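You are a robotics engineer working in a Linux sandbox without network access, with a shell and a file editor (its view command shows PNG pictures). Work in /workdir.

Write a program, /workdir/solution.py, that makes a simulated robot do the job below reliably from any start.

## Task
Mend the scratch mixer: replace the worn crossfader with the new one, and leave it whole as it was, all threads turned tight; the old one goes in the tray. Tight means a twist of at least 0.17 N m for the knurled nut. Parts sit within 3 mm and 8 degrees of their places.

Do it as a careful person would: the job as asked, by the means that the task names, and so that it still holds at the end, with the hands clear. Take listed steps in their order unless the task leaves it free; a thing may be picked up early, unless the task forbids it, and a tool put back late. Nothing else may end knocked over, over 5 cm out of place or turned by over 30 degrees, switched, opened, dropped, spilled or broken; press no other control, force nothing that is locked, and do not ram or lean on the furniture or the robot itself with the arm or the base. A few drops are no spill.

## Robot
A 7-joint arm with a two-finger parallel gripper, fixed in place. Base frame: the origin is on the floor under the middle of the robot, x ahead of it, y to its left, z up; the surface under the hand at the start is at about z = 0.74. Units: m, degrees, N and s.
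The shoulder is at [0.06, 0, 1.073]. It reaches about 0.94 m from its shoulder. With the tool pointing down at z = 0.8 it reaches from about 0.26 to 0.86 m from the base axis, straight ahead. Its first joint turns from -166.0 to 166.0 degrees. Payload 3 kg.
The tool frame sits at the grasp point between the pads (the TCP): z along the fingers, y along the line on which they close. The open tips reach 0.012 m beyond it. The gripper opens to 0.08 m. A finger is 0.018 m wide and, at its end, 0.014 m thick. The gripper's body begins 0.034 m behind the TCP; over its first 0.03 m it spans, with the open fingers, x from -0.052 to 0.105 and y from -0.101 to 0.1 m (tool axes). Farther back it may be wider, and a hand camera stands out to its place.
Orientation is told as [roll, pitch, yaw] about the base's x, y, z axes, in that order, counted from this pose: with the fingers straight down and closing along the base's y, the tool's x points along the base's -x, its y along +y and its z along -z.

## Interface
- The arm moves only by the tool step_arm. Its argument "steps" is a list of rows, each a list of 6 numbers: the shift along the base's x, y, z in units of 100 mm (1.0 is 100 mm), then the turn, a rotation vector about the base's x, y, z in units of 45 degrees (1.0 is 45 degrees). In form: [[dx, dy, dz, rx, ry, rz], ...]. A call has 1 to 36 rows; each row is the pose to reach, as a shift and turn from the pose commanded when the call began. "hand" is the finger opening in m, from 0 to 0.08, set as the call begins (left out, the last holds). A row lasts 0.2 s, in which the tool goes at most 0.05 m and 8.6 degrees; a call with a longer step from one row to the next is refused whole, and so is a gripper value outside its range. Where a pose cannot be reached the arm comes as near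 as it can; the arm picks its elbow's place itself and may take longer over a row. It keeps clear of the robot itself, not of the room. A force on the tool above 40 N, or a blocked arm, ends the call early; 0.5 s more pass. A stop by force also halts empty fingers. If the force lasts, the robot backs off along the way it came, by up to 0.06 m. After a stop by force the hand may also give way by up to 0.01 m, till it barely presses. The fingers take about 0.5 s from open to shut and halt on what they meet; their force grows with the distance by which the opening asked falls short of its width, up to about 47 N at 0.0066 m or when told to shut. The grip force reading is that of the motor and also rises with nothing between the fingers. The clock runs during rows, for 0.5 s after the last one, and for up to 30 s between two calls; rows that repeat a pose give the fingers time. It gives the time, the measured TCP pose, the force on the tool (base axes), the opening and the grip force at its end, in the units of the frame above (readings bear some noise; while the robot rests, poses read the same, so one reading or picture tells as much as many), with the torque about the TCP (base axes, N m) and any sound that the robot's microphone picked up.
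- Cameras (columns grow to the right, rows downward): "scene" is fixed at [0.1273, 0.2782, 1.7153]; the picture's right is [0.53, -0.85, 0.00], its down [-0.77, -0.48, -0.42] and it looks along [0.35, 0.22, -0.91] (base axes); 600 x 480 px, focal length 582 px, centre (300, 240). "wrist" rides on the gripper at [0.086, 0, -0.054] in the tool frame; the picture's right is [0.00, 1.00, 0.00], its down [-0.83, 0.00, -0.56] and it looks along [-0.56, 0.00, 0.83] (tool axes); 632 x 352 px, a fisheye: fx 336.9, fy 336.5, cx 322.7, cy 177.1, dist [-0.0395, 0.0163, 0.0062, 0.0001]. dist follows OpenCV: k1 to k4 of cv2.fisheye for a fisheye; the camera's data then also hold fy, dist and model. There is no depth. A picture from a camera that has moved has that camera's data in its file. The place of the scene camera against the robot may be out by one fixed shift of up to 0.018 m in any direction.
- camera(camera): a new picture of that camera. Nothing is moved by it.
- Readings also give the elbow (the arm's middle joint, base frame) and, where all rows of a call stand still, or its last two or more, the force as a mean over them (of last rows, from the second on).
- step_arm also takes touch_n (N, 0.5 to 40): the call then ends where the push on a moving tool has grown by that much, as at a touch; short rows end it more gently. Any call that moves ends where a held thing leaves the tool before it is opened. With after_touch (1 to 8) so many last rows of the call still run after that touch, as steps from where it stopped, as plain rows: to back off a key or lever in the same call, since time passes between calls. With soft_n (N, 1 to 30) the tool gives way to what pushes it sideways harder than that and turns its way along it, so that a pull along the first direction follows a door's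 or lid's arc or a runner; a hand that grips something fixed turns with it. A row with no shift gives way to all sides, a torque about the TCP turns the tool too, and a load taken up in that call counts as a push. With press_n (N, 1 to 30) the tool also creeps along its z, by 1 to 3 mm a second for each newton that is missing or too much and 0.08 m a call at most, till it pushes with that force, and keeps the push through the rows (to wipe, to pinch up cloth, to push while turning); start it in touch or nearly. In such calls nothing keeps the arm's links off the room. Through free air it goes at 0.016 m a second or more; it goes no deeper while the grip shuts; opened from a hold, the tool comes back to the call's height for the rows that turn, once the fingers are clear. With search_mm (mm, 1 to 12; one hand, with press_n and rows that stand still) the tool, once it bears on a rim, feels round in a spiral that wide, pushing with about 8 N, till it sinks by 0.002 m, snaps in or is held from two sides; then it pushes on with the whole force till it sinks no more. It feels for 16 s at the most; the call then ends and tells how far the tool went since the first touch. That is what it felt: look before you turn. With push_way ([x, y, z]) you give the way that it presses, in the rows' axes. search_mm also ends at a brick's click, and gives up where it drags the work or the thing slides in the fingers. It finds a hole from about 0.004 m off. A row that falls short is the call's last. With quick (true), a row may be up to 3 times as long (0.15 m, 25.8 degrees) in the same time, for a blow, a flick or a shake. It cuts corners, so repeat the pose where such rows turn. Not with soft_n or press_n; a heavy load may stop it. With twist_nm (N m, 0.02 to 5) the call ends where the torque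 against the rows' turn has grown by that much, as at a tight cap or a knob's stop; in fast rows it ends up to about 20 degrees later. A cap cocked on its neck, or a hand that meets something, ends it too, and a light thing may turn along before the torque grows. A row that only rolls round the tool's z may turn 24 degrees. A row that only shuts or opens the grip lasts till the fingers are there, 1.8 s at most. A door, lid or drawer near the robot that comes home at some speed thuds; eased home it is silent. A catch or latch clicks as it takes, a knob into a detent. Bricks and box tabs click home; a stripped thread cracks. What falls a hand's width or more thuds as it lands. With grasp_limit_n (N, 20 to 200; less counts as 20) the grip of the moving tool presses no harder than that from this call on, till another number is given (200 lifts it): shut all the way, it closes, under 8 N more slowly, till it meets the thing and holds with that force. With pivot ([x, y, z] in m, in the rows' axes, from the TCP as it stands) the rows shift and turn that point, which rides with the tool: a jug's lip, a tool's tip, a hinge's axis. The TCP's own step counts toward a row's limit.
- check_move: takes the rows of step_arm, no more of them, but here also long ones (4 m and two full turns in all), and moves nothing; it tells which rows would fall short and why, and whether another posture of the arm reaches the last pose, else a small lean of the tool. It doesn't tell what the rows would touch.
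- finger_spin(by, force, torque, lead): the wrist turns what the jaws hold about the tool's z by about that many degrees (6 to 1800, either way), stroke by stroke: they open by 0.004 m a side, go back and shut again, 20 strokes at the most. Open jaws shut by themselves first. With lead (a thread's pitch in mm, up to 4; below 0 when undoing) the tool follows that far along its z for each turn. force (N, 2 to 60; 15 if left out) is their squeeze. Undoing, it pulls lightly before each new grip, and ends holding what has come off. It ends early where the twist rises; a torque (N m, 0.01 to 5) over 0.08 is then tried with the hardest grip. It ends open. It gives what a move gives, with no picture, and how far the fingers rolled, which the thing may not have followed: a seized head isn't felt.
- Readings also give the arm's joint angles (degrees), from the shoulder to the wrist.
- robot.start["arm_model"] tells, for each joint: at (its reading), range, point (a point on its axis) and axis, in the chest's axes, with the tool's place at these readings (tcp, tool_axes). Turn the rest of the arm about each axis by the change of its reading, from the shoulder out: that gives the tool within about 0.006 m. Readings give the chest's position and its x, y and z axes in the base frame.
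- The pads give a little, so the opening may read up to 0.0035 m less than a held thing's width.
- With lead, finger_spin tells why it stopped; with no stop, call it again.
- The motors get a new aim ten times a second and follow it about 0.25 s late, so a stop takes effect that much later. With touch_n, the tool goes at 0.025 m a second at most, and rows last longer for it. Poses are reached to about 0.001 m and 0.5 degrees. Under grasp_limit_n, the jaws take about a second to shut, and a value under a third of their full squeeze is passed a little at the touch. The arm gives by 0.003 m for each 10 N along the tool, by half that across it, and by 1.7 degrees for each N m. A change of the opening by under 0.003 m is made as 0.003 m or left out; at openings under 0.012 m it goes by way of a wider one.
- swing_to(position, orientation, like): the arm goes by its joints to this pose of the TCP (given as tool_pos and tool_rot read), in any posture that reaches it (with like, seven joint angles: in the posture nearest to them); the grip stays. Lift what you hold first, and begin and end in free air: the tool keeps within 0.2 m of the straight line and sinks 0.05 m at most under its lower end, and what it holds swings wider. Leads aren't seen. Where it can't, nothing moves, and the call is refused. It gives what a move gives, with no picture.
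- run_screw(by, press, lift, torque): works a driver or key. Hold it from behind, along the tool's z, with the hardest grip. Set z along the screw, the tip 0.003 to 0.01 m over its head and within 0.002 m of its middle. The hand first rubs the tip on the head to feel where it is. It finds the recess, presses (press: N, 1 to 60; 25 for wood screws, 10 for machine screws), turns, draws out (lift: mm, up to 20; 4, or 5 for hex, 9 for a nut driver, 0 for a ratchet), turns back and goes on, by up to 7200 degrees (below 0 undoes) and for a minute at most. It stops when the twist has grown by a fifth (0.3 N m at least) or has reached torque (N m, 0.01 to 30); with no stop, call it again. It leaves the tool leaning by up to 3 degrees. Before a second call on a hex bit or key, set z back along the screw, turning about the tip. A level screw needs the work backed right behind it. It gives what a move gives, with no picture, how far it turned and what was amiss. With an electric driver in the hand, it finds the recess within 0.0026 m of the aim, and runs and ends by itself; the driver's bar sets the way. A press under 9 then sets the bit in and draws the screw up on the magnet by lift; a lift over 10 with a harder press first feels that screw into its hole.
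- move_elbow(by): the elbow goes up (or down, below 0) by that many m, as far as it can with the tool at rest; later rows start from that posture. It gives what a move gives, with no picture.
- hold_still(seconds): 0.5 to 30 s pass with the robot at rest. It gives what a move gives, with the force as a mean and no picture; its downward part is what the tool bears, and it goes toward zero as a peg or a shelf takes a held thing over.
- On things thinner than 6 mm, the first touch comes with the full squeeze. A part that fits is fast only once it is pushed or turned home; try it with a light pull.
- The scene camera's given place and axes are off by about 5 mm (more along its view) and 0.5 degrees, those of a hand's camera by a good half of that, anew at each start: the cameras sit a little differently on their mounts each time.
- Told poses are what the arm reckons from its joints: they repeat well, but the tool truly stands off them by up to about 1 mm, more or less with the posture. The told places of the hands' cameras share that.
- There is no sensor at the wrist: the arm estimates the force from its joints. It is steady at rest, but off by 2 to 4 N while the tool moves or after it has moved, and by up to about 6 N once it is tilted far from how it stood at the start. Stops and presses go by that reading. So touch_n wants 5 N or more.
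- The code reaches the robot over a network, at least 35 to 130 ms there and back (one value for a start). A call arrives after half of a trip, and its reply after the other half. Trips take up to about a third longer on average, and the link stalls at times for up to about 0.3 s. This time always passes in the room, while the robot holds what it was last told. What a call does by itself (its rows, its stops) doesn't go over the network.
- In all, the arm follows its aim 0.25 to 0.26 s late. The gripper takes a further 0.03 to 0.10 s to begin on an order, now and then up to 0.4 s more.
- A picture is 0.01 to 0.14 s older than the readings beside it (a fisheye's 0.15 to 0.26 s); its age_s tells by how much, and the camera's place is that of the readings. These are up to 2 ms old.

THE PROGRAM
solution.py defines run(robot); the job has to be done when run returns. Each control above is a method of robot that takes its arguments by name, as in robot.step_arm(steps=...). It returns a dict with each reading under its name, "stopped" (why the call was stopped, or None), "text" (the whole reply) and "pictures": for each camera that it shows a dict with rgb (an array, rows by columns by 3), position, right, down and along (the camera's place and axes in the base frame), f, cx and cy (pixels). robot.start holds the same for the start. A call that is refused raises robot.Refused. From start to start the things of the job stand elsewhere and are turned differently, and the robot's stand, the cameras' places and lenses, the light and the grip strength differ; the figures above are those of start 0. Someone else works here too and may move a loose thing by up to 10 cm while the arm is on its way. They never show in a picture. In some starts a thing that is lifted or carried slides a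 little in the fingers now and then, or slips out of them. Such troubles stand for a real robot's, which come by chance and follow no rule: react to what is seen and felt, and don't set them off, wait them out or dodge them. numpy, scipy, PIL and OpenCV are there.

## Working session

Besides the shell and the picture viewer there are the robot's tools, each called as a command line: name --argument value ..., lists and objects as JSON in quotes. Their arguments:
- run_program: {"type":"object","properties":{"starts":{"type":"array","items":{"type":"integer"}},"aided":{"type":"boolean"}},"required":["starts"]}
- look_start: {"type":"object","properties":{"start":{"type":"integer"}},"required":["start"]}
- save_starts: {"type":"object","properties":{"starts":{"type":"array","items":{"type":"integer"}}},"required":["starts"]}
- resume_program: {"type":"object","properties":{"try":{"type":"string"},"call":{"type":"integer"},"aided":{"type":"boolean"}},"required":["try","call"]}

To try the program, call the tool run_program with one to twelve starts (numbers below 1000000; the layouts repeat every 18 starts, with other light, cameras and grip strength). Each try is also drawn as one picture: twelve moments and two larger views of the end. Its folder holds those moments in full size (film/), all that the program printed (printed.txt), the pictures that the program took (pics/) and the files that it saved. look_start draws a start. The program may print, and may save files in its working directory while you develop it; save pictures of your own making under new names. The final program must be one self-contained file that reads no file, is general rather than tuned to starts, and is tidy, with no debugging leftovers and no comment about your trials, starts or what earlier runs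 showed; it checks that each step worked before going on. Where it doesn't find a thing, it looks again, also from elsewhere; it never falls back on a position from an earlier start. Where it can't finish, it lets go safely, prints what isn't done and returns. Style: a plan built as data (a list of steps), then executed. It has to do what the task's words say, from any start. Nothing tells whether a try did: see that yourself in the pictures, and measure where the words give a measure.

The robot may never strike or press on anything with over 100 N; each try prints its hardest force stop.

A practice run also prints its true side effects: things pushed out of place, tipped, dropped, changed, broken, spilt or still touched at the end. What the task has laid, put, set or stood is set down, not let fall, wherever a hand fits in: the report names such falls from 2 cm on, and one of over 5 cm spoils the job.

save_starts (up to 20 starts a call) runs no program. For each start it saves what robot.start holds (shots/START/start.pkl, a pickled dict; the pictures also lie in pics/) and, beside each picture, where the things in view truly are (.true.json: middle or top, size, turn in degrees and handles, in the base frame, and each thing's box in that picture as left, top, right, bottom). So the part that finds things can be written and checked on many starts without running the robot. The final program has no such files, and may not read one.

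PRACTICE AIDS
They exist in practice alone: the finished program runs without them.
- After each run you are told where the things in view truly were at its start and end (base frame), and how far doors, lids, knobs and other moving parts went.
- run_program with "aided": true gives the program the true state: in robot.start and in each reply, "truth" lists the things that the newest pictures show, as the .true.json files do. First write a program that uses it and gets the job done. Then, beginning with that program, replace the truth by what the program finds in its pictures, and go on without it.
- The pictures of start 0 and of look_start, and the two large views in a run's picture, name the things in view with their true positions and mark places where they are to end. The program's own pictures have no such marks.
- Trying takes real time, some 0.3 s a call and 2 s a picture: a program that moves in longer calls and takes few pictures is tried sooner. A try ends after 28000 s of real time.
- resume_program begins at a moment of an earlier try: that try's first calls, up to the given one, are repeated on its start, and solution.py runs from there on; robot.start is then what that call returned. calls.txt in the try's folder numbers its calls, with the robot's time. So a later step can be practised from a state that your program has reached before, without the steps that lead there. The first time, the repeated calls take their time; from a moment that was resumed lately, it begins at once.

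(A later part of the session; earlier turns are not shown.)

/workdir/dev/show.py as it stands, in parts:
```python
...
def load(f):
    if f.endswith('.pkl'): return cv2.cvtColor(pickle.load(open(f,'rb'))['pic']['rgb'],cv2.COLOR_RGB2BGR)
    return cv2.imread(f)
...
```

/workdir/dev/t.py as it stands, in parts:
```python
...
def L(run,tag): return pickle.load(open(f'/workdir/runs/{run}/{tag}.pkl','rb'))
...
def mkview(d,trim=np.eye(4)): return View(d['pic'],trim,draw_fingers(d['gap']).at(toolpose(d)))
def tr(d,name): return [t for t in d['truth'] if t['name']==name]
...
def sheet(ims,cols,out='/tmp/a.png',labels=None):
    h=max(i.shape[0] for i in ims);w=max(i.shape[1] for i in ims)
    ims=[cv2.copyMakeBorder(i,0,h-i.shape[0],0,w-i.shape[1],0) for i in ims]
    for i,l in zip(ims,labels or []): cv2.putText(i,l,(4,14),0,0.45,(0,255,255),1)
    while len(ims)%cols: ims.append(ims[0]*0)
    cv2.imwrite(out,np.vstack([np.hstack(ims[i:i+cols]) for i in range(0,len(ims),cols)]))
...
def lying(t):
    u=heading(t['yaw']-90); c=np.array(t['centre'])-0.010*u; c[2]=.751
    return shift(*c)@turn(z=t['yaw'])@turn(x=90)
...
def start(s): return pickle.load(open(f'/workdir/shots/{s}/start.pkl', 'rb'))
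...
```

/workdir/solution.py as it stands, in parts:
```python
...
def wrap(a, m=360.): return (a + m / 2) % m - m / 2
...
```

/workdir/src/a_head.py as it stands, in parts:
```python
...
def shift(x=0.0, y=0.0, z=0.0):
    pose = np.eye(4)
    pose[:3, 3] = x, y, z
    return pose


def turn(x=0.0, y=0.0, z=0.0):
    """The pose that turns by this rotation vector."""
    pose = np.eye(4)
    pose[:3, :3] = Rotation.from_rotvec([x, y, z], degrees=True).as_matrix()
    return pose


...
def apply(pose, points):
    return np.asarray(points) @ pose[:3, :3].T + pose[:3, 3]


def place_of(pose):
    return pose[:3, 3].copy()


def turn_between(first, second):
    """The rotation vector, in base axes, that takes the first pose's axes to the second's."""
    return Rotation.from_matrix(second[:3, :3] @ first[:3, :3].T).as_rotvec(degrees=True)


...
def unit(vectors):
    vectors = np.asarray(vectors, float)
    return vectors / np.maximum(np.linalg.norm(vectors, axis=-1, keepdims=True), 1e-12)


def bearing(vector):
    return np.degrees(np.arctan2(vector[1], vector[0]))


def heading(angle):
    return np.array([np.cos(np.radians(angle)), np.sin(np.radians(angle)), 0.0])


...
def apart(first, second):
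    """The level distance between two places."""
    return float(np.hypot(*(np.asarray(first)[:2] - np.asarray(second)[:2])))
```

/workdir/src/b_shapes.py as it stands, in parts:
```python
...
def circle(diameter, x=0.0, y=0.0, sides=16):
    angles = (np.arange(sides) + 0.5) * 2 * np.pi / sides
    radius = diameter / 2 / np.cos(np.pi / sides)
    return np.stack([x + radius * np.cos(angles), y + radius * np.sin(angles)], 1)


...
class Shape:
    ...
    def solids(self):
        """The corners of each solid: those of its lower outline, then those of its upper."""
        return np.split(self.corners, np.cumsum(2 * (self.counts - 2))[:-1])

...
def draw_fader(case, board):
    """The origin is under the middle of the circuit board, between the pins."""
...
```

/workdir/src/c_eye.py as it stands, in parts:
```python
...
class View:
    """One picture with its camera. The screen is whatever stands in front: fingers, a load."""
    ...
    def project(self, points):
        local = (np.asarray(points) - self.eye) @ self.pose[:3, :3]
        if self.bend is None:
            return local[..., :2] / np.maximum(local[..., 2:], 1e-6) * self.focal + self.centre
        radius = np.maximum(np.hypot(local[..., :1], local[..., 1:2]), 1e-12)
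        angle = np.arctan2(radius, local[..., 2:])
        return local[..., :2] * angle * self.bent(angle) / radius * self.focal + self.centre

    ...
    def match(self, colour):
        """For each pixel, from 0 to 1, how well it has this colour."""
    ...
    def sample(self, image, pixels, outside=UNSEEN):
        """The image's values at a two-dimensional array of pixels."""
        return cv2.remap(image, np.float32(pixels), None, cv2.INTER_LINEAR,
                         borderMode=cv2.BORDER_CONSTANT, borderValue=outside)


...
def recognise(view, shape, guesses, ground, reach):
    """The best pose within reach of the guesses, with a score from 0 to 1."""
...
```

```bash
cd /workdir; cat > src/d_bench.py <<'EOF'

# ------------------------------------------------------------------ room on the table

def underside(opening):
    """Points on the lower side of the fingers, the palm and the camera, in the tool frame."""
    points = [(x, side * (500 * opening + out + thick), z)
              for side in (-1, 1) for x in (-9, 0, 9) for thick in (0, 7, 14)
              for out, z in ((0, 12), (8, -8), (18, -24))]
    points += [(x, y, z) for y in np.linspace(-101, 101, 15)
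               for x, z in ((-51, -44), (-34, -38), (-17, -34), (0, -34), (17, -34), (34, -38))]
    points += [(x, y, z) for y in np.linspace(-45, 45, 7)
               for x, z in ((50, -39), (66, -39), (82, -39), (94, -48), (105, -58))]
    return np.array(points) / 1000


WRIST = np.array([0.0, 0.0, -0.207])
UNDER_WRIST = np.vstack([np.c_[circle(width, sides=sides), np.full(sides, -0.085)]
                         for width, sides in ((0.08, 6), (0.16, 12), (0.24, 18))])


def hand_points(poses, opening):
    """For each tool pose, the low points of the hand and the wrist."""
    poses = np.asarray(poses)
    local = np.vstack([underside(opening), WRIST])
    points = local @ poses[:, :3, :3].transpose(0, 2, 1) + poses[:, None, :3, 3]
    return np.concatenate([points[:, :-1], points[:, -1:] + UNDER_WRIST], axis=1)


class Bench:
    """The heights of what stands on the table, carved out of pictures from several sides."""

    CELL = 0.005
    SPAN = 0.75
    LEVELS = (0.0, 0.015, 0.03, 0.045, 0.06, 0.09, 0.13, 0.3)

    def __init__(self, views, centre):
        self.corner = np.asarray(centre)[:2] - self.SPAN
        count = int(2 * self.SPAN / self.CELL)
        places = self.corner + self.CELL * np.moveaxis(np.indices((count, count)), 0, -1)
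        open_air = []
        for level in self.LEVELS[:-1]:
            points = np.dstack([places, np.full((count, count), TABLE_Z + level)])
            seen = [view.sample(view.match("table"), view.project(points), 0.0) for view in views]
            open_air.append(np.max(seen, 0) > 0.7)
        self.heights = np.array(self.LEVELS)[np.argmax(open_air + [np.ones_like(open_air[0])], 0)]
        for index in (1, 2):
            filled = ndimage.binary_opening(~open_air[index], iterations=2)
            self.heights = np.maximum(self.heights, filled * self.LEVELS[index])
        patches, _ = ndimage.label(ndimage.binary_opening(open_air[0], iterations=2))
        top = places[patches == 1 + np.bincount(patches[patches > 0] - 1, minlength=1).argmax()]
        self.table = self.patch(top)
        self.heights[self.patch(np.vstack([top, circle(0.3)])) & ~self.table] = 0

    def cells(self, points):
        cells = np.round((np.asarray(points)[..., :2] - self.corner) / self.CELL)
        return np.int32(np.clip(cells, 0, len(self.heights) - 1))

    def patch(self, points):
        """The cells within the convex outline of the points."""
        mask = np.zeros(self.heights.shape, np.uint8)
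        if len(points):
            cv2.fillConvexPoly(mask, cv2.convexHull(self.cells(points)[:, ::-1].copy()), 1)
        return mask > 0

    def forget(self, shape):
        """Take a thing out of the map, to be put in from its drawing wherever it is."""
        self.heights[ndimage.binary_dilation(self.patch(shape.corners), iterations=3)] = 0

    def with_things(self, shapes):
        heights = self.heights.copy()
        for shape in shapes:
            for corners in shape.solids():
                heights = np.maximum(heights, self.patch(corners) * (corners[:, 2].max() - TABLE_Z))
        return heights

    def crowding(self, heights, points):
        """For each row of points, how much they are in or close to something."""
        rows, columns = np.moveaxis(self.cells(points), -1, 0)
        cost = 0.0
        for margin, weight in ((0, 30.0), (2, 5.0), (5, 1.0)):
            near = ndimage.maximum_filter(heights, 2 * margin + 1)[rows, columns]
            depth = np.clip(TABLE_Z + near + 0.004 - points[..., 2], 0, 0.015) * (near > 0)
            cost = cost + weight * depth.sum(-1)
        return cost

EOF
cat > /tmp/t6.py <<'EOF'
exec(open('/workdir/dev/t.py').read())
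trims=pickle.load(open('/workdir/dev/trims.pkl','rb')); F=draw_fader('steel','board'); ims=[]
for s in (1,2,3,4,5,6,7,10):
    run=f'013_start{s}'; Vs=[mkview(L(run,t),trims[s]) for t in ('s0','s1','m0','m1','m2')]+[View(start(s)['pictures']['wrist'],trims[s])]
    t=tr(L(run,'m0'),'fader cover')[0]; t0=time.time(); b=Bench(Vs,t['centre']); print(round(time.time()-t0,2),end=' ')
    im=cv2.applyColorMap(np.uint8(np.sqrt(b.heights/.3)*255),cv2.COLORMAP_JET); im[(b.heights==0)&b.table]=(60,60,60)
    ims.append(cv2.resize(im[::-1,::-1][50:220,60:290],None,fx=2,fy=2,interpolation=0))
sheet(ims,4)
d=L('013_start5','n1'); v=mkview(d,trims[5]); P=lying(tr(d,'new crossfader')[0]); uv=v.project(apply(P,[(0.02,.011,.008),(-.025,.011,.008),(0.025,-.011,.008)])).astype(int)
for u in uv: print(v.tones[u[1]-1:u[1]+2,u[0]-1:u[0]+2].mean((0,1)))
print(recognise(v,F,[P],'table',.02))
for run,tag,pt in (('006_start0','w1',(312,190)),('006_start0','w0',(260,205)),('008_start0','tr1',(310,160)),('008_start0','tr0',(300,260))):
    v=mkview(L(run,tag)); print(v.tones[pt[1]-2:pt[1]+3,pt[0]-2:pt[0]+3].mean((0,1)))
EOF
python3 /tmp/t6.py
```

```text
0.19 0.16 0.16 0.17 0.16 0.16 0.16 0.17 [-0.32930794 -0.1101533   0.07555851]
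[ 0.11914513 -0.11904351  0.02082311]
[-0.48538193 -0.1094961   0.08797002]
(0.7409429741853225, array([[-3.26439764e-01, -2.09880559e-16,  9.45218007e-01,
         4.76350056e-01],
       [ 9.45218007e-01, -7.24841884e-17,  3.26439764e-01,
         9.05486478e-02],
       [ 0.00000000e+00,  1.00000000e+00,  2.22044605e-16,
         7.51000000e-01],
       [ 0.00000000e+00,  0.00000000e+00,  0.00000000e+00,
         1.00000000e+00]]))
[-0.3875651  -0.06862016  0.5956577 ]
[-0.61972845 -0.0995306   0.53058195]
[-0.43487084 -0.07798181  0.62508875]
[-0.5485993  -0.07838336  0.61477715]
```

View /tmp/a.png

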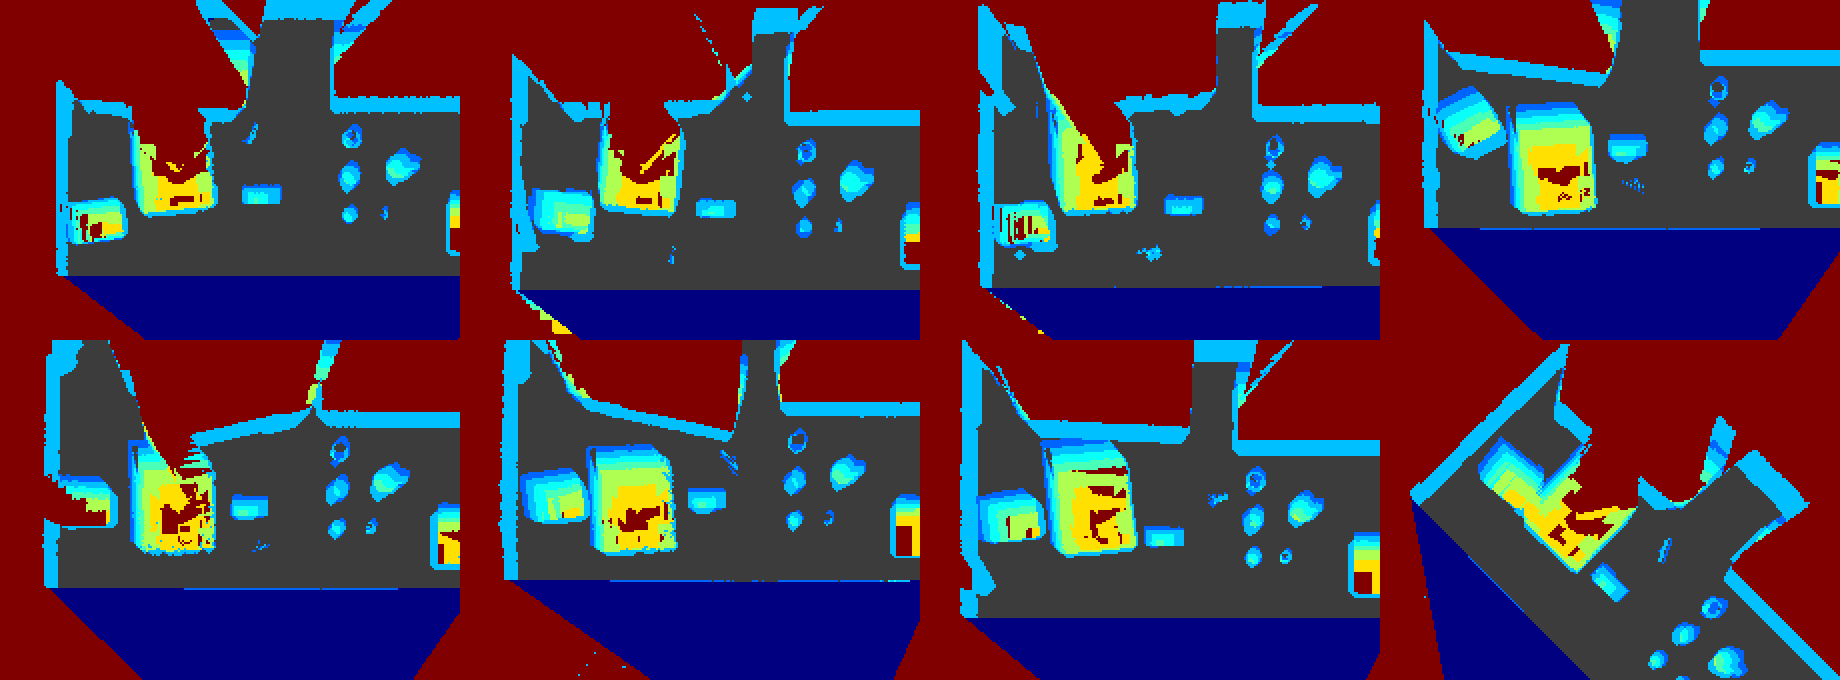

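```bash
cd /workdir; grep -v '^   T' runs/008_start0/printed.txt | cut -c1-260 | tail -14; cat > src/e_arm.py <<'EOF'

# ------------------------------------------------------------------ moving

DOWN = turn(y=180)
MIDDLE_YAW = 45  # the middle of the last joint's range, counted from the outward direction
CRUISE_Z = TABLE_Z + 0.125


def tool_at(place, yaw, lean=0.0):
    """A tool pose. A lean above 0 turns the camera upward, one below 0 toward the table."""
    return shift(*place) @ turn(z=yaw) @ DOWN @ turn(y=lean)


def yaw_of(tool):
    """The tool's yaw as the last joint reaches it, not wrapped."""
    middle = bearing(place_of(tool)) + MIDDLE_YAW
    return middle + wrap(bearing(tool[:3, 1]) - 90 - middle)


def wind_of(tool):
    """How far the last joint is from the middle of its range."""
    return yaw_of(tool) - bearing(place_of(tool)) - MIDDLE_YAW


def raised(pose, by):
    return shift(z=by) @ pose


def at_least(pose, level):
    return raised(pose, max(0.0, level - pose[2, 3]))


def path(start, goal, step, swing):
    """Poses from start to goal, at most step and swing apart."""
    first, change = yaw_of(start), yaw_of(goal) - yaw_of(start)
    tilted = turn(z=-first) @ start
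    tilt = turn_between(tilted, turn(z=-first - change) @ goal)
    way = place_of(goal) - place_of(start)
    count = max(np.linalg.norm(way) / step, (abs(change) + np.linalg.norm(tilt)) / swing)
    poses = []
    for part in np.linspace(0, 1, int(count) + 2)[1:]:
        poses.append(turn(z=first + part * change) @ turn(*(part * tilt)) @ tilted)
        poses[-1][:3, 3] = place_of(start) + part * way
    return poses


def rows_for(start, poses):
    rows, before = [], np.zeros(3)
    for pose in poses:
        rotation = turn_between(start, pose)
        if np.linalg.norm(rotation - before) > 180:
            rotation -= 360 * unit(rotation)
        rows.append(np.r_[10 * (place_of(pose) - place_of(start)), rotation / 45].tolist())
        before = rotation
    return rows

EOF
cat > dev/e13.py <<'EOF'
def run(robot):
    st=robot.start; here=shift(*st['tool_pos'])@turn(z=st['tool_rot'][2])@DOWN; f=open('log.txt','w')
    def chk(g,tag,full=False):
        top=at_least(g,CRUISE_Z); d=robot.check_move(steps=rows_for(here,path(here,top,.1,30)+[g]))
        print(tag,{k:v for k,v in d.items() if k not in('pictures',)} if full else d['text'].replace('\n',' / ')[:330],file=f)
    chk(tool_at(.6*heading(10)+.757*UP,10),'plain',True)
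    for r in (.42,.55,.7):
        for rel in (-120,-105,-90,-70,-45,-20,180,200):
            chk(tool_at(r*heading(10)+.757*UP,10+rel,52),f'pick {r} {rel}')
    for r in (.42,.7):
        for rel in (30,60,90,120,150):
            chk(tool_at(r*heading(10)+.765*UP,10+rel,-38),f'place {r} {rel}')
    for r in (.82,.84,.86): chk(tool_at(r*heading(48)+.768*UP,90),f'tray {r}',r==.86)
    print(st['arm_model'],file=f)
EOF
cat src/[a-e]_*.py dev/e13.py > solution.py
```

```text
#tray t=369.0 p=[471.0, 618.0, 767.7] r=[-0.1, 0.1, 80.2] F=[0.9, 0.3, 1.0] M=[0.0, 0.05, -0.05] gap=21.3 g=47.1 stopped in row 4: the force on the tool changed by as much as was asked; the commanded pose now lies on the row's line, as far along as the tool go
#thick t=383.9 p=[657.2, 231.0, 767.3] r=[0.2, 0.0, 12.7] F=[0.1, 1.7, 0.4] M=[0.03, -0.07, -0.03] gap=13.3 g=28.0 mean force: [0.21, 1.7, 0.37]
#set t=390.9 p=[700.2, 120.8, 767.4] r=[-0.1, -0.1, -170.3] F=[0.4, 1.1, 0.4] M=[-0.22, 0.09, -0.12] gap=13.3 g=28.0 stopped in row 5: the force on the tool changed by as much as was asked; the commanded pose now lies on the row's line, as far along as the too
None
#tilted t=398.9 p=[700.6, 123.7, 758.8] r=[0.1, 51.8, 100.0] F=[1.2, 1.7, -0.2] M=[-0.09, 0.26, -0.11] gap=80.1 g=0.2 the forearm leant on something, up to 13 N
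#ends t=399.9 p=[700.6, 123.7, 758.8] r=[0.2, 51.9, 100.1] F=[1.5, 1.3, 0.8] M=[-0.07, 0.3, -0.22] gap=73.5 g=38.6 mean force: [0.97, 1.92, 1.35] / the forearm leant on something, up to 12 N
# t=405.7 p=[362.4, 123.5, 805.8] r=[-0.2, -37.8, 110.4] F=[-0.4, 1.3, 0.3] M=[-0.14, -0.2, 0.08] gap=73.5 g=39.1 
None
#on nut t=408.4 p=[361.9, 123.5, 764.9] r=[-0.1, -37.8, 110.4] F=[0.3, 1.6, 0.3] M=[0.01, -0.13, 0.12] gap=73.5 g=39.1 stopped in row 7: the force on the tool changed by as much as was asked; the commanded pose now lies on the row's line, as far along as the t
#width t=416.1 p=[359.1, 132.2, 768.7] r=[0.2, -0.2, 20.1] F=[0.1, 0.9, 1.0] M=[0.02, -0.06, 0.05] gap=21.3 g=46.5 mean force: [0.1, 0.98, 1.14]
```

run_program --starts '[0]' --aided true

```text
start 0: the program ran to its end; ended at 2 s after 38 calls; force stops 0; side effects: none; picture: runs/014_start0/film.png
truly, at the start (base frame, m): scratch mixer middle [0.443, 0.406, 0.781], turned -101.0 degrees; fader cover middle [0.369, 0.42, 0.804], turned -101.0 degrees; fader cap middle [0.369, 0.42, 0.824], turned -101.0 degrees; new crossfader middle [0.658, 0.228, 0.751], turned 13.0 degrees; knurled nut middle [0.378, 0.47, 0.82], turned -101.0 degrees; knurled nut middle [0.359, 0.37, 0.82], turned -101.0 degrees; worn crossfader middle [0.369, 0.42, 0.805], turned -101.0 degrees; scrap tray top [0.471, 0.618, 0.744], turned -100.0 degrees; speaker driver middle [0.435, -0.01, 0.748], turned -90.0 degrees; grille cap middle [0.53, -0.01, 0.75], turned -90.0 degrees; spare part holder middle [0.485, 0.21, 0.747], turned -90.0 degrees; felt ring middle [0.435, -0.09, 0.749], turned -90.0 degrees; scratch mixer channel two gain knob middle [0.512, 0.328, 0.803], turned to 0.0 degrees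 (shut -140.0, open 140.0); scratch mixer channel two fader middle [0.465, 0.361, 0.801], slid to 0.036 (shut 0.0, open 0.045); ear pad middle [0.625, -0.015, 0.749], turned -90.0 degrees; ear cup middle [0.555, -0.141, 0.753], turned -90.0 degrees
truly, at the end (base frame, m): scratch mixer middle [0.443, 0.406, 0.781], turned -101.0 degrees; fader cover middle [0.369, 0.42, 0.804], turned -101.0 degrees; fader cap middle [0.369, 0.42, 0.824], turned -101.0 degrees; new crossfader middle [0.658, 0.228, 0.751], turned 13.0 degrees; knurled nut middle [0.378, 0.47, 0.82], turned -101.0 degrees; knurled nut middle [0.359, 0.37, 0.82], turned -101.0 degrees; worn crossfader middle [0.369, 0.42, 0.805], turned -101.0 degrees; scrap tray top [0.471, 0.618, 0.744], turned -100.0 degrees; speaker driver middle [0.435, -0.01, 0.748], turned -90.0 degrees; grille cap middle [0.53, -0.01, 0.75], turned -90.0 degrees; spare part holder middle [0.485, 0.21, 0.747], turned -90.0 degrees; felt ring middle [0.435, -0.09, 0.749], turned -90.0 degrees; scratch mixer channel two gain knob middle [0.512, 0.328, 0.803], turned to 0.0 degrees (shut -140.0, open 140.0); scratch mixer channel two fader middle [0.465, 0.361, 0.801], slid to 0.036 (shut 0.0, open 0.045); ear pad middle [0.625, -0.015, 0.749], turned -90.0 degrees; ear cup middle [0.555, -0.141, 0.753], turned -90.0 degrees
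truly, parts that move: scratch mixer channel two gain knob turns from -140 (shut) to 140 (open) degrees: 0 at the start, 0 to 0 on the way, 0 at the end; scratch mixer channel two fader slides from 0 (shut) to 45 (open) mm: 36 at the start, 36 to 36 on the way, 36 at the end
```

```bash
cd /workdir; cut -c1-900 runs/014_start0/log.txt; for s in 0 1 2 3 4 5 10; do python3 -c "
import pickle;d=pickle.load(open('shots/$s/start.pkl','rb'));print(d['chest position'],d['tool_pos'],d['tool_rot'])"; done
```

```text
plain {'stopped': None, 'text': 'every row is in reach', 'every row is in reach': '', 'truth': [{'name': 'scratch mixer', 'centre': [0.443, 0.406, 0.781], 'size': [0.19, 0.22, 0.083], 'yaw': -101.0, 'tilt': 0, 'foot_top_z': [0.74, 0.823]}, {'name': 'fader cover', 'centre': [0.369, 0.42, 0.804], 'size': [0.126, 0.04, 0.018], 'yaw': -101.0, 'tilt': 0, 'foot_top_z': [0.795, 0.813]}, {'name': 'fader cap', 'centre': [0.369, 0.42, 0.824], 'size': [0.015, 0.024, 0.017], 'yaw': -101.0, 'tilt': 0, 'foot_top_z': [0.815, 0.832]}, {'name': 'new crossfader', 'centre': [0.658, 0.228, 0.751], 'size': [0.074, 0.022, 0.04], 'yaw': 13.0, 'tilt': 90, 'foot_top_z': [0.74, 0.762]}, {'name': 'knurled nut', 'centre': [0.378, 0.47, 0.82], 'size': [0.024, 0.024, 0.015], 'yaw': -101.0, 'tilt': 0, 'foot_top_z': [0.813, 0.828]}, {'name': 'knurled nut', 'centre': [0.359, 0.37, 0.82], 'size': [0.024, 0.024, 0.015], '
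pick 0.42 -120 every row is in reach
pick 0.42 -105 every row is in reach
pick 0.42 -90 every row is in reach
pick 0.42 -70 every row is in reach
pick 0.42 -45 every row is in reach
pick 0.42 -20 every row is in reach
pick 0.42 180 would fall short: row 9, 10 (row 9: joint 5 at its end (1 is at the shoulder); short by 0.008 m and 7.0 degrees; no clear posture reaches the last pose from here; it does with the tool turned by [9.0, 2.0, 12.0] degrees about the base axes)
pick 0.42 200 would fall short: row 9, 10 (row 9: the arm would meet the robot's body; short by 0.021 m and 22.0 degrees; another posture of the arm reaches the last pose)
pick 0.55 -120 every row is in reach
pick 0.55 -105 every row is in reach
pick 0.55 -90 every row is in reach
pick 0.55 -70 every row is in reach
pick 0.55 -45 every row is in reach
pick 0.55 -20 every row is in reach
pick 0.55 180 would fall short: row 10 (row 10: joint 5 at its end (1 is at the shoulder); short by 0.047 m and 0.0 degrees; no clear posture reaches the last pose from here; it does with the tool turned by [9.0, 2.0, 12.0] degrees about the base axes)
pick 0.55 200 every row is in reach
pick 0.7 -120 every row is in reach
pick 0.7 -105 every row is in reach
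pick 0.7 -90 every row is in reach
pick 0.7 -70 every row is in reach
pick 0.7 -45 every row is in reach
pick 0.7 -20 would fall short: row 4, 5 (row 4: the arm is stretched; short by 0.016 m and 2.0 degrees; no clear posture reaches the last pose from here; it does with the tool turned by [9.0, -23.0, -17.0] degrees about the base axes)
pick 0.7 180 every row is in reach
pick 0.7 200 every row is in reach
place 0.42 30 every row is in reach
place 0.42 60 every row is in reach
place 0.42 90 every row is in reach
place 0.42 120 every row is in reach
place 0.42 150 every row is in reach
place 0.7 30 every row is in reach
place 0.7 60 every row is in reach
place 0.7 90 every row is in reach
place 0.7 120 every row is in reach
place 0.7 150 every row is in reach
tray 0.82 every row is in reach
tray 0.84 every row is in reach
tray 0.86 {'stopped': None, 'text': 'would fall short: row 7, 8 (row 7: the arm is stretched; short by 0.016 m and 2.0 degrees; no clear posture reaches the last pose from here; it does with the tool turned by [21.0, -21.0, 0.0] degrees about the base axes)', 'would fall short': 'row 7, 8 (row 7: the arm is stretched; short by 0.016 m and 2.0 degrees; no clear posture reaches the last pose from here; it does with the tool turned by [21.0, -21.0, 0.0] degrees about the base axes)', 'truth': [{'name': 'scratch mixer', 'centre': [0.443, 0.406, 0.781], 'size': [0.19, 0.22, 0.083], 'yaw': -101.0, 'tilt': 0, 'foot_top_z': [0.74, 0.823]}, {'name': 'fader cover', 'centre': [0.369, 0.42, 0.804], 'size': [0.126, 0.04, 0.018], 'yaw': -101.0, 'tilt': 0, 'foot_top_z': [0.795, 0.813]}, {'name': 'fader cap', 'centre': [0.369, 0.42, 0.824], 'size': [0.015, 0.024, 0.017], 'yaw': -101.0, 'tilt': 0, 'foot_
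{'at': [13.74, -36.55, 0.75, 149.14, 0.44, 67.42, 14.1], 'range': [[-164.0, 164.0], [-99.0, 99.0], [-164.0, 164.0], [6.0, 174.0], [-164.0, 164.0], [-33.0, 179.0], [-209.0, 119.0]], 'point': [[0.06, 0.0, 0.0], [0.06, 0.0, 0.0], [-0.1228, -0.0447, 0.2539], [-0.0587, -0.0279, 0.303], [0.3157, 0.0672, 0.2316], [0.3157, 0.0672, 0.2316], [0.401, 0.0887, 0.1246]], 'axis': [[0.0, 0.0, 1.0], [-0.2375, 0.9714, 0.0], [-0.5785, -0.1414, 0.8034], [-0.2477, 0.9688, -0.0078], [0.8952, 0.2258, -0.3842], [-0.2448, 0.9696, -0.0007], [-0.0002, -0.0008, -1.0]], 'slides': [False, False, False, False, False, False, False], 'tcp': [0.4009, 0.0886, 0.0246], 'tool_axes': [[-1.0, -0.0013, 0.0002], [-0.0013, 1.0, -0.0008], [-0.0002, -0.0008, -1.0]]}
[0.0001, 0.0, 1.0731] [0.4009, 0.0887, 1.0975] [0.0, 0.0, 0.1]
[0.0001, 0.0001, 1.0729] [0.3634, 0.4257, 1.0868] [0.0, 0.0, 0.0]
[-0.0002, 0.0001, 1.073] [0.174, 0.4899, 1.0394] [0.0, 0.0, 0.0]
[-0.0, -0.0001, 1.0728] [0.1763, 0.4006, 1.0208] [0.0, 0.0, 0.0]
[-0.0, 0.0, 1.0731] [0.434, 0.1191, 1.0083] [0.0, 0.0, 0.0]
[0.0001, -0.0001, 1.073] [0.4054, 0.1688, 1.0372] [-0.1, 0.0, 0.0]
[-0.0002, -0.0001, 1.073] [0.5234, 0.0254, 1.0336] [0.0, -0.1, 0.0]
```

```bash
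cd /workdir && ls && ls src dev runs && cat src/a_head.py src/b_shapes.py
```

```text
dev
pics
runs
shots
solution.py
src
start0
dev:
cal0.npy
cals.pkl
e1.py
e10.py
e11.py
e12.py
e13.py
e2.py
e3.py
e4.py
e5.py
e6.py
e7.py
e8.py
e9.py
lib.py
meas.py
show.py
t.py
trims.pkl
vis.py

runs:
002_start0
003_start1
004_start0
005_start0
006_start0
007_start2
008_start0
009_start0
010_start0
011_start0
012_start0
013_start1
013_start10
013_start2
013_start3
013_start4
013_start5
013_start6
013_start7
014_start0

src:
a_head.py
b_shapes.py
c_eye.py
d_bench.py
e_arm.py
"""Replace the worn crossfader of a scratch mixer and put the mixer together again.

Things are found by fitting models of them to the pictures. The job is the list PLAN at the
end of the file; every step looks first, checks its own result and is tried again if need be.
Lengths are in metres and angles in degrees, except in the part drawings (millimetres).
A pose is a 4 x 4 matrix in the base frame.
"""
import cv2
import numpy as np
from scipy import ndimage
from scipy.spatial.transform import Rotation

TABLE_Z = 0.74
UP = np.array([0.0, 0.0, 1.0])


# ------------------------------------------------------------------ poses

def shift(x=0.0, y=0.0, z=0.0):
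    pose = np.eye(4)
    pose[:3, 3] = x, y, z
    return pose


def turn(x=0.0, y=0.0, z=0.0):
    """The pose that turns by this rotation vector."""
    pose = np.eye(4)
    pose[:3, :3] = Rotation.from_rotvec([x, y, z], degrees=True).as_matrix()
    return pose


def inverse(pose):
    return np.linalg.inv(pose)


def apply(pose, points):
    return np.asarray(points) @ pose[:3, :3].T + pose[:3, 3]


def place_of(pose):
    return pose[:3, 3].copy()


def turn_between(first, second):
    """The rotation vector, in base axes, that takes the first pose's axes to the second's."""
    return Rotation.from_matrix(second[:3, :3] @ first[:3, :3].T).as_rotvec(degrees=True)


def angle_between(first, second):
    return np.degrees(np.arccos(np.clip(np.dot(unit(first), unit(second)), -1, 1)))


def nudged(pose, change):
    """The pose shifted and turned about its own origin, both in base axes."""
    result = turn(*change[3:]) @ pose
    result[:3, 3] = pose[:3, 3] + change[:3]
    return result


def unit(vectors):
    vectors = np.asarray(vectors, float)
    return vectors / np.maximum(np.linalg.norm(vectors, axis=-1, keepdims=True), 1e-12)


def bearing(vector):
    return np.degrees(np.arctan2(vector[1], vector[0]))


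def heading(angle):
    return np.array([np.cos(np.radians(angle)), np.sin(np.radians(angle)), 0.0])


def wrap(angle, period=360.0):
    return (angle + period / 2) % period - period / 2


def apart(first, second):
    """The level distance between two places."""
    return float(np.hypot(*(np.asarray(first)[:2] - np.asarray(second)[:2])))


# ------------------------------------------------------------------ part drawings

def circle(diameter, x=0.0, y=0.0, sides=16):
    angles = (np.arange(sides) + 0.5) * 2 * np.pi / sides
    radius = diameter / 2 / np.cos(np.pi / sides)
    return np.stack([x + radius * np.cos(angles), y + radius * np.sin(angles)], 1)


def rectangle(length, width, x=0.0, y=0.0, corner=0.0):
    signs = np.array([[1, 1], [-1, 1], [-1, -1], [1, -1]])
    corners = signs * [length / 2 - corner, width / 2 - corner] + [x, y]
    return np.repeat(corners, 3, 0) + circle(2 * corner, sides=12) if corner else corners


class Shape:
    """Convex solids with a colour each, and points along their edges."""

    SPACING = 3.0

    def __init__(self, **fields):
        self.__dict__.update(fields)

    @classmethod
    def prism(cls, outline, low, high, colour, top=None, contrast=0, traced=True):
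        """A solid between two outlines. Contrast marks print lighter (+1) or darker (-1)."""
        below = np.c_[outline, np.full(len(outline), low)]
        above = np.c_[outline if top is None else top, np.full(len(outline), high)]
        sides = unit(np.cross(np.roll(below, -1, 0) - below, above - below))
        edges = []
        for i, side in enumerate(sides):
            after = (i + 1) % len(sides)
            edges.append((above[i], above[after], side, UP))
            if not contrast:
                edges.append((below[i], below[after], side, -UP))
                edges.append((below[i], above[i], side, sides[i - 1]))
        rows = []
        for start, end, face, other in edges if traced else []:
            length = np.linalg.norm(end - start)
            count = int(np.ceil(length / max(cls.SPACING, length / 24))) if length > 1.0 else 0
            for part in (np.arange(count) + 0.5) / max(count, 1):
                point = (start + part * (end - start)) / 1000
                rows.append([point, (end - start) / length, face, other])
        rows = np.reshape(rows, (-1, 4, 3))
        levels = np.r_[(sides * below).sum(1), high, -low] / 1000
        return cls(normals=np.vstack([sides, UP, -UP]), levels=levels,
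                   counts=np.array([len(levels)]), colours=np.array([colour]),
                   corners=np.vstack([below, above]) / 1000, points=rows[:, 0],
                   directions=rows[:, 1:], contrasts=np.full(len(rows), contrast))

    @classmethod
    def marking(cls, outline, level, contrast):
        return cls.prism(outline, level - 0.05, level + 0.05, "any", contrast=contrast)

    @classmethod
    def join(cls, *shapes):
        return cls(**{name: np.concatenate([vars(shape)[name] for shape in shapes])
                      for name in vars(shapes[0])})

    def at(self, pose):
        normals = self.normals @ pose[:3, :3].T
        moved = dict(normals=normals, levels=self.levels + normals @ pose[:3, 3],
                     corners=apply(pose, self.corners), points=apply(pose, self.points),
                     directions=self.directions @ pose[:3, :3].T)
        return Shape(**{**vars(self), **moved})

    def cast(self, origin, rays):
        """How far each unit ray goes before it hits, and which solid it hits."""
        slope = (rays @ self.normals.T).astype(np.float32)
        slope[slope == 0] = 1e-9
        reach = (self.levels - self.normals @ origin).astype(np.float32) / slope
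        starts = np.cumsum(self.counts) - self.counts
        enter = np.maximum.reduceat(np.where(slope < 0, reach, -np.inf), starts, axis=1)
        leave = np.minimum.reduceat(np.where(slope > 0, reach, np.inf), starts, axis=1)
        hits = np.where((enter < leave) & (enter > 0), enter, np.inf)
        return hits.min(1), hits.argmin(1)

    def solids(self):
        """The corners of each solid: those of its lower outline, then those of its upper."""
        return np.split(self.corners, np.cumsum(2 * (self.counts - 2))[:-1])

    def middle(self):
        return (self.corners.min(0) + self.corners.max(0)) / 2

    def foot(self):
        return self.corners[:, 2].min()


def draw_mixer():
    """The origin is on the table, under the middle of the crossfader; y points to the back."""
    solids = [Shape.prism(rectangle(189.6, 219.8, y=76, corner=5), 4, 55, "black"),
              Shape.prism(rectangle(170, 200, y=76), 0, 4, "any", traced=False),
              Shape.marking(rectangle(176, 1.3, y=36), 55, +1)]
    for side in (-1, 1):
        solids += [Shape.prism(circle(4.8, 51 * side, sides=12), 55, 82.4, "any"),
                   Shape.prism(rectangle(14, 8, 40 * side, 106), 55, 67, "any", traced=False),
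                   Shape.prism(circle(14, 64 * side, 159, 8), 55, 71, "any", traced=False),
                   Shape.marking(circle(10.2, 22 * side), 55, +1),
                   Shape.marking(circle(6.1, 22 * side), 55.1, -1)]
    return Shape.join(*solids)


def draw_cover():
    solids = [Shape.prism(rectangle(126, 40), 0, 18, "red"),
              Shape.marking(rectangle(56, 4.9), 18, -1)]
    for side in (-1, 1):
        solids.append(Shape.marking(circle(6, 51 * side), 18, -1))
        solids += [Shape.marking(rectangle(1.1, 8, x, 12.5 * side), 18, +1)
                   for x in (-22.5, 0, 22.5)]
    return Shape.join(*solids)


def draw_nut():
    return Shape.join(Shape.prism(circle(14), 0, 5, "steel"),
                      Shape.prism(circle(24.1, sides=24), 5, 15, "steel"),
                      Shape.marking(circle(5.5), 15, -1))


def draw_cap():
    skirt = rectangle(15, 23.8, corner=1)
    return Shape.join(Shape.prism(skirt, 0, 10, "grey"),
                      Shape.prism(skirt, 10, 17, "grey", top=rectangle(10, 23.8, corner=1)),
                      Shape.marking(rectangle(1.2, 21.6), 17, -1))


def draw_fader(case, board):
    """The origin is under the middle of the circuit board, between the pins."""
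    return Shape.join(Shape.prism(rectangle(73.8, 21.8), 0, 2.4, board),
                      Shape.prism(rectangle(73.8, 22), 2.4, 14, case),
                      Shape.prism(rectangle(8, 3), 14, 30, "steel"),
                      Shape.marking(rectangle(56, 3.8), 14, -1),
                      *[Shape.prism(circle(3.6, x, sides=12), -9.8, 0, "gold") for x in (-22, 22)])


def draw_tray():
    return Shape.prism(rectangle(124, 94, corner=8), 0, 25, "yellow",
                       top=rectangle(130, 100, corner=8))


def draw_fingers(gap):
    """Both fingers in the tool frame, drawn a little large."""
    tip = rectangle(20, 18, y=500 * gap + 8.5)
    root = rectangle(30, 30, y=500 * gap + 33)
    finger = Shape.join(Shape.prism(tip, -16, 12, "any", traced=False),
                        Shape.prism(root, -40, -6, "any", top=tip, traced=False))
    return Shape.join(finger, finger.at(turn(z=180)))
```

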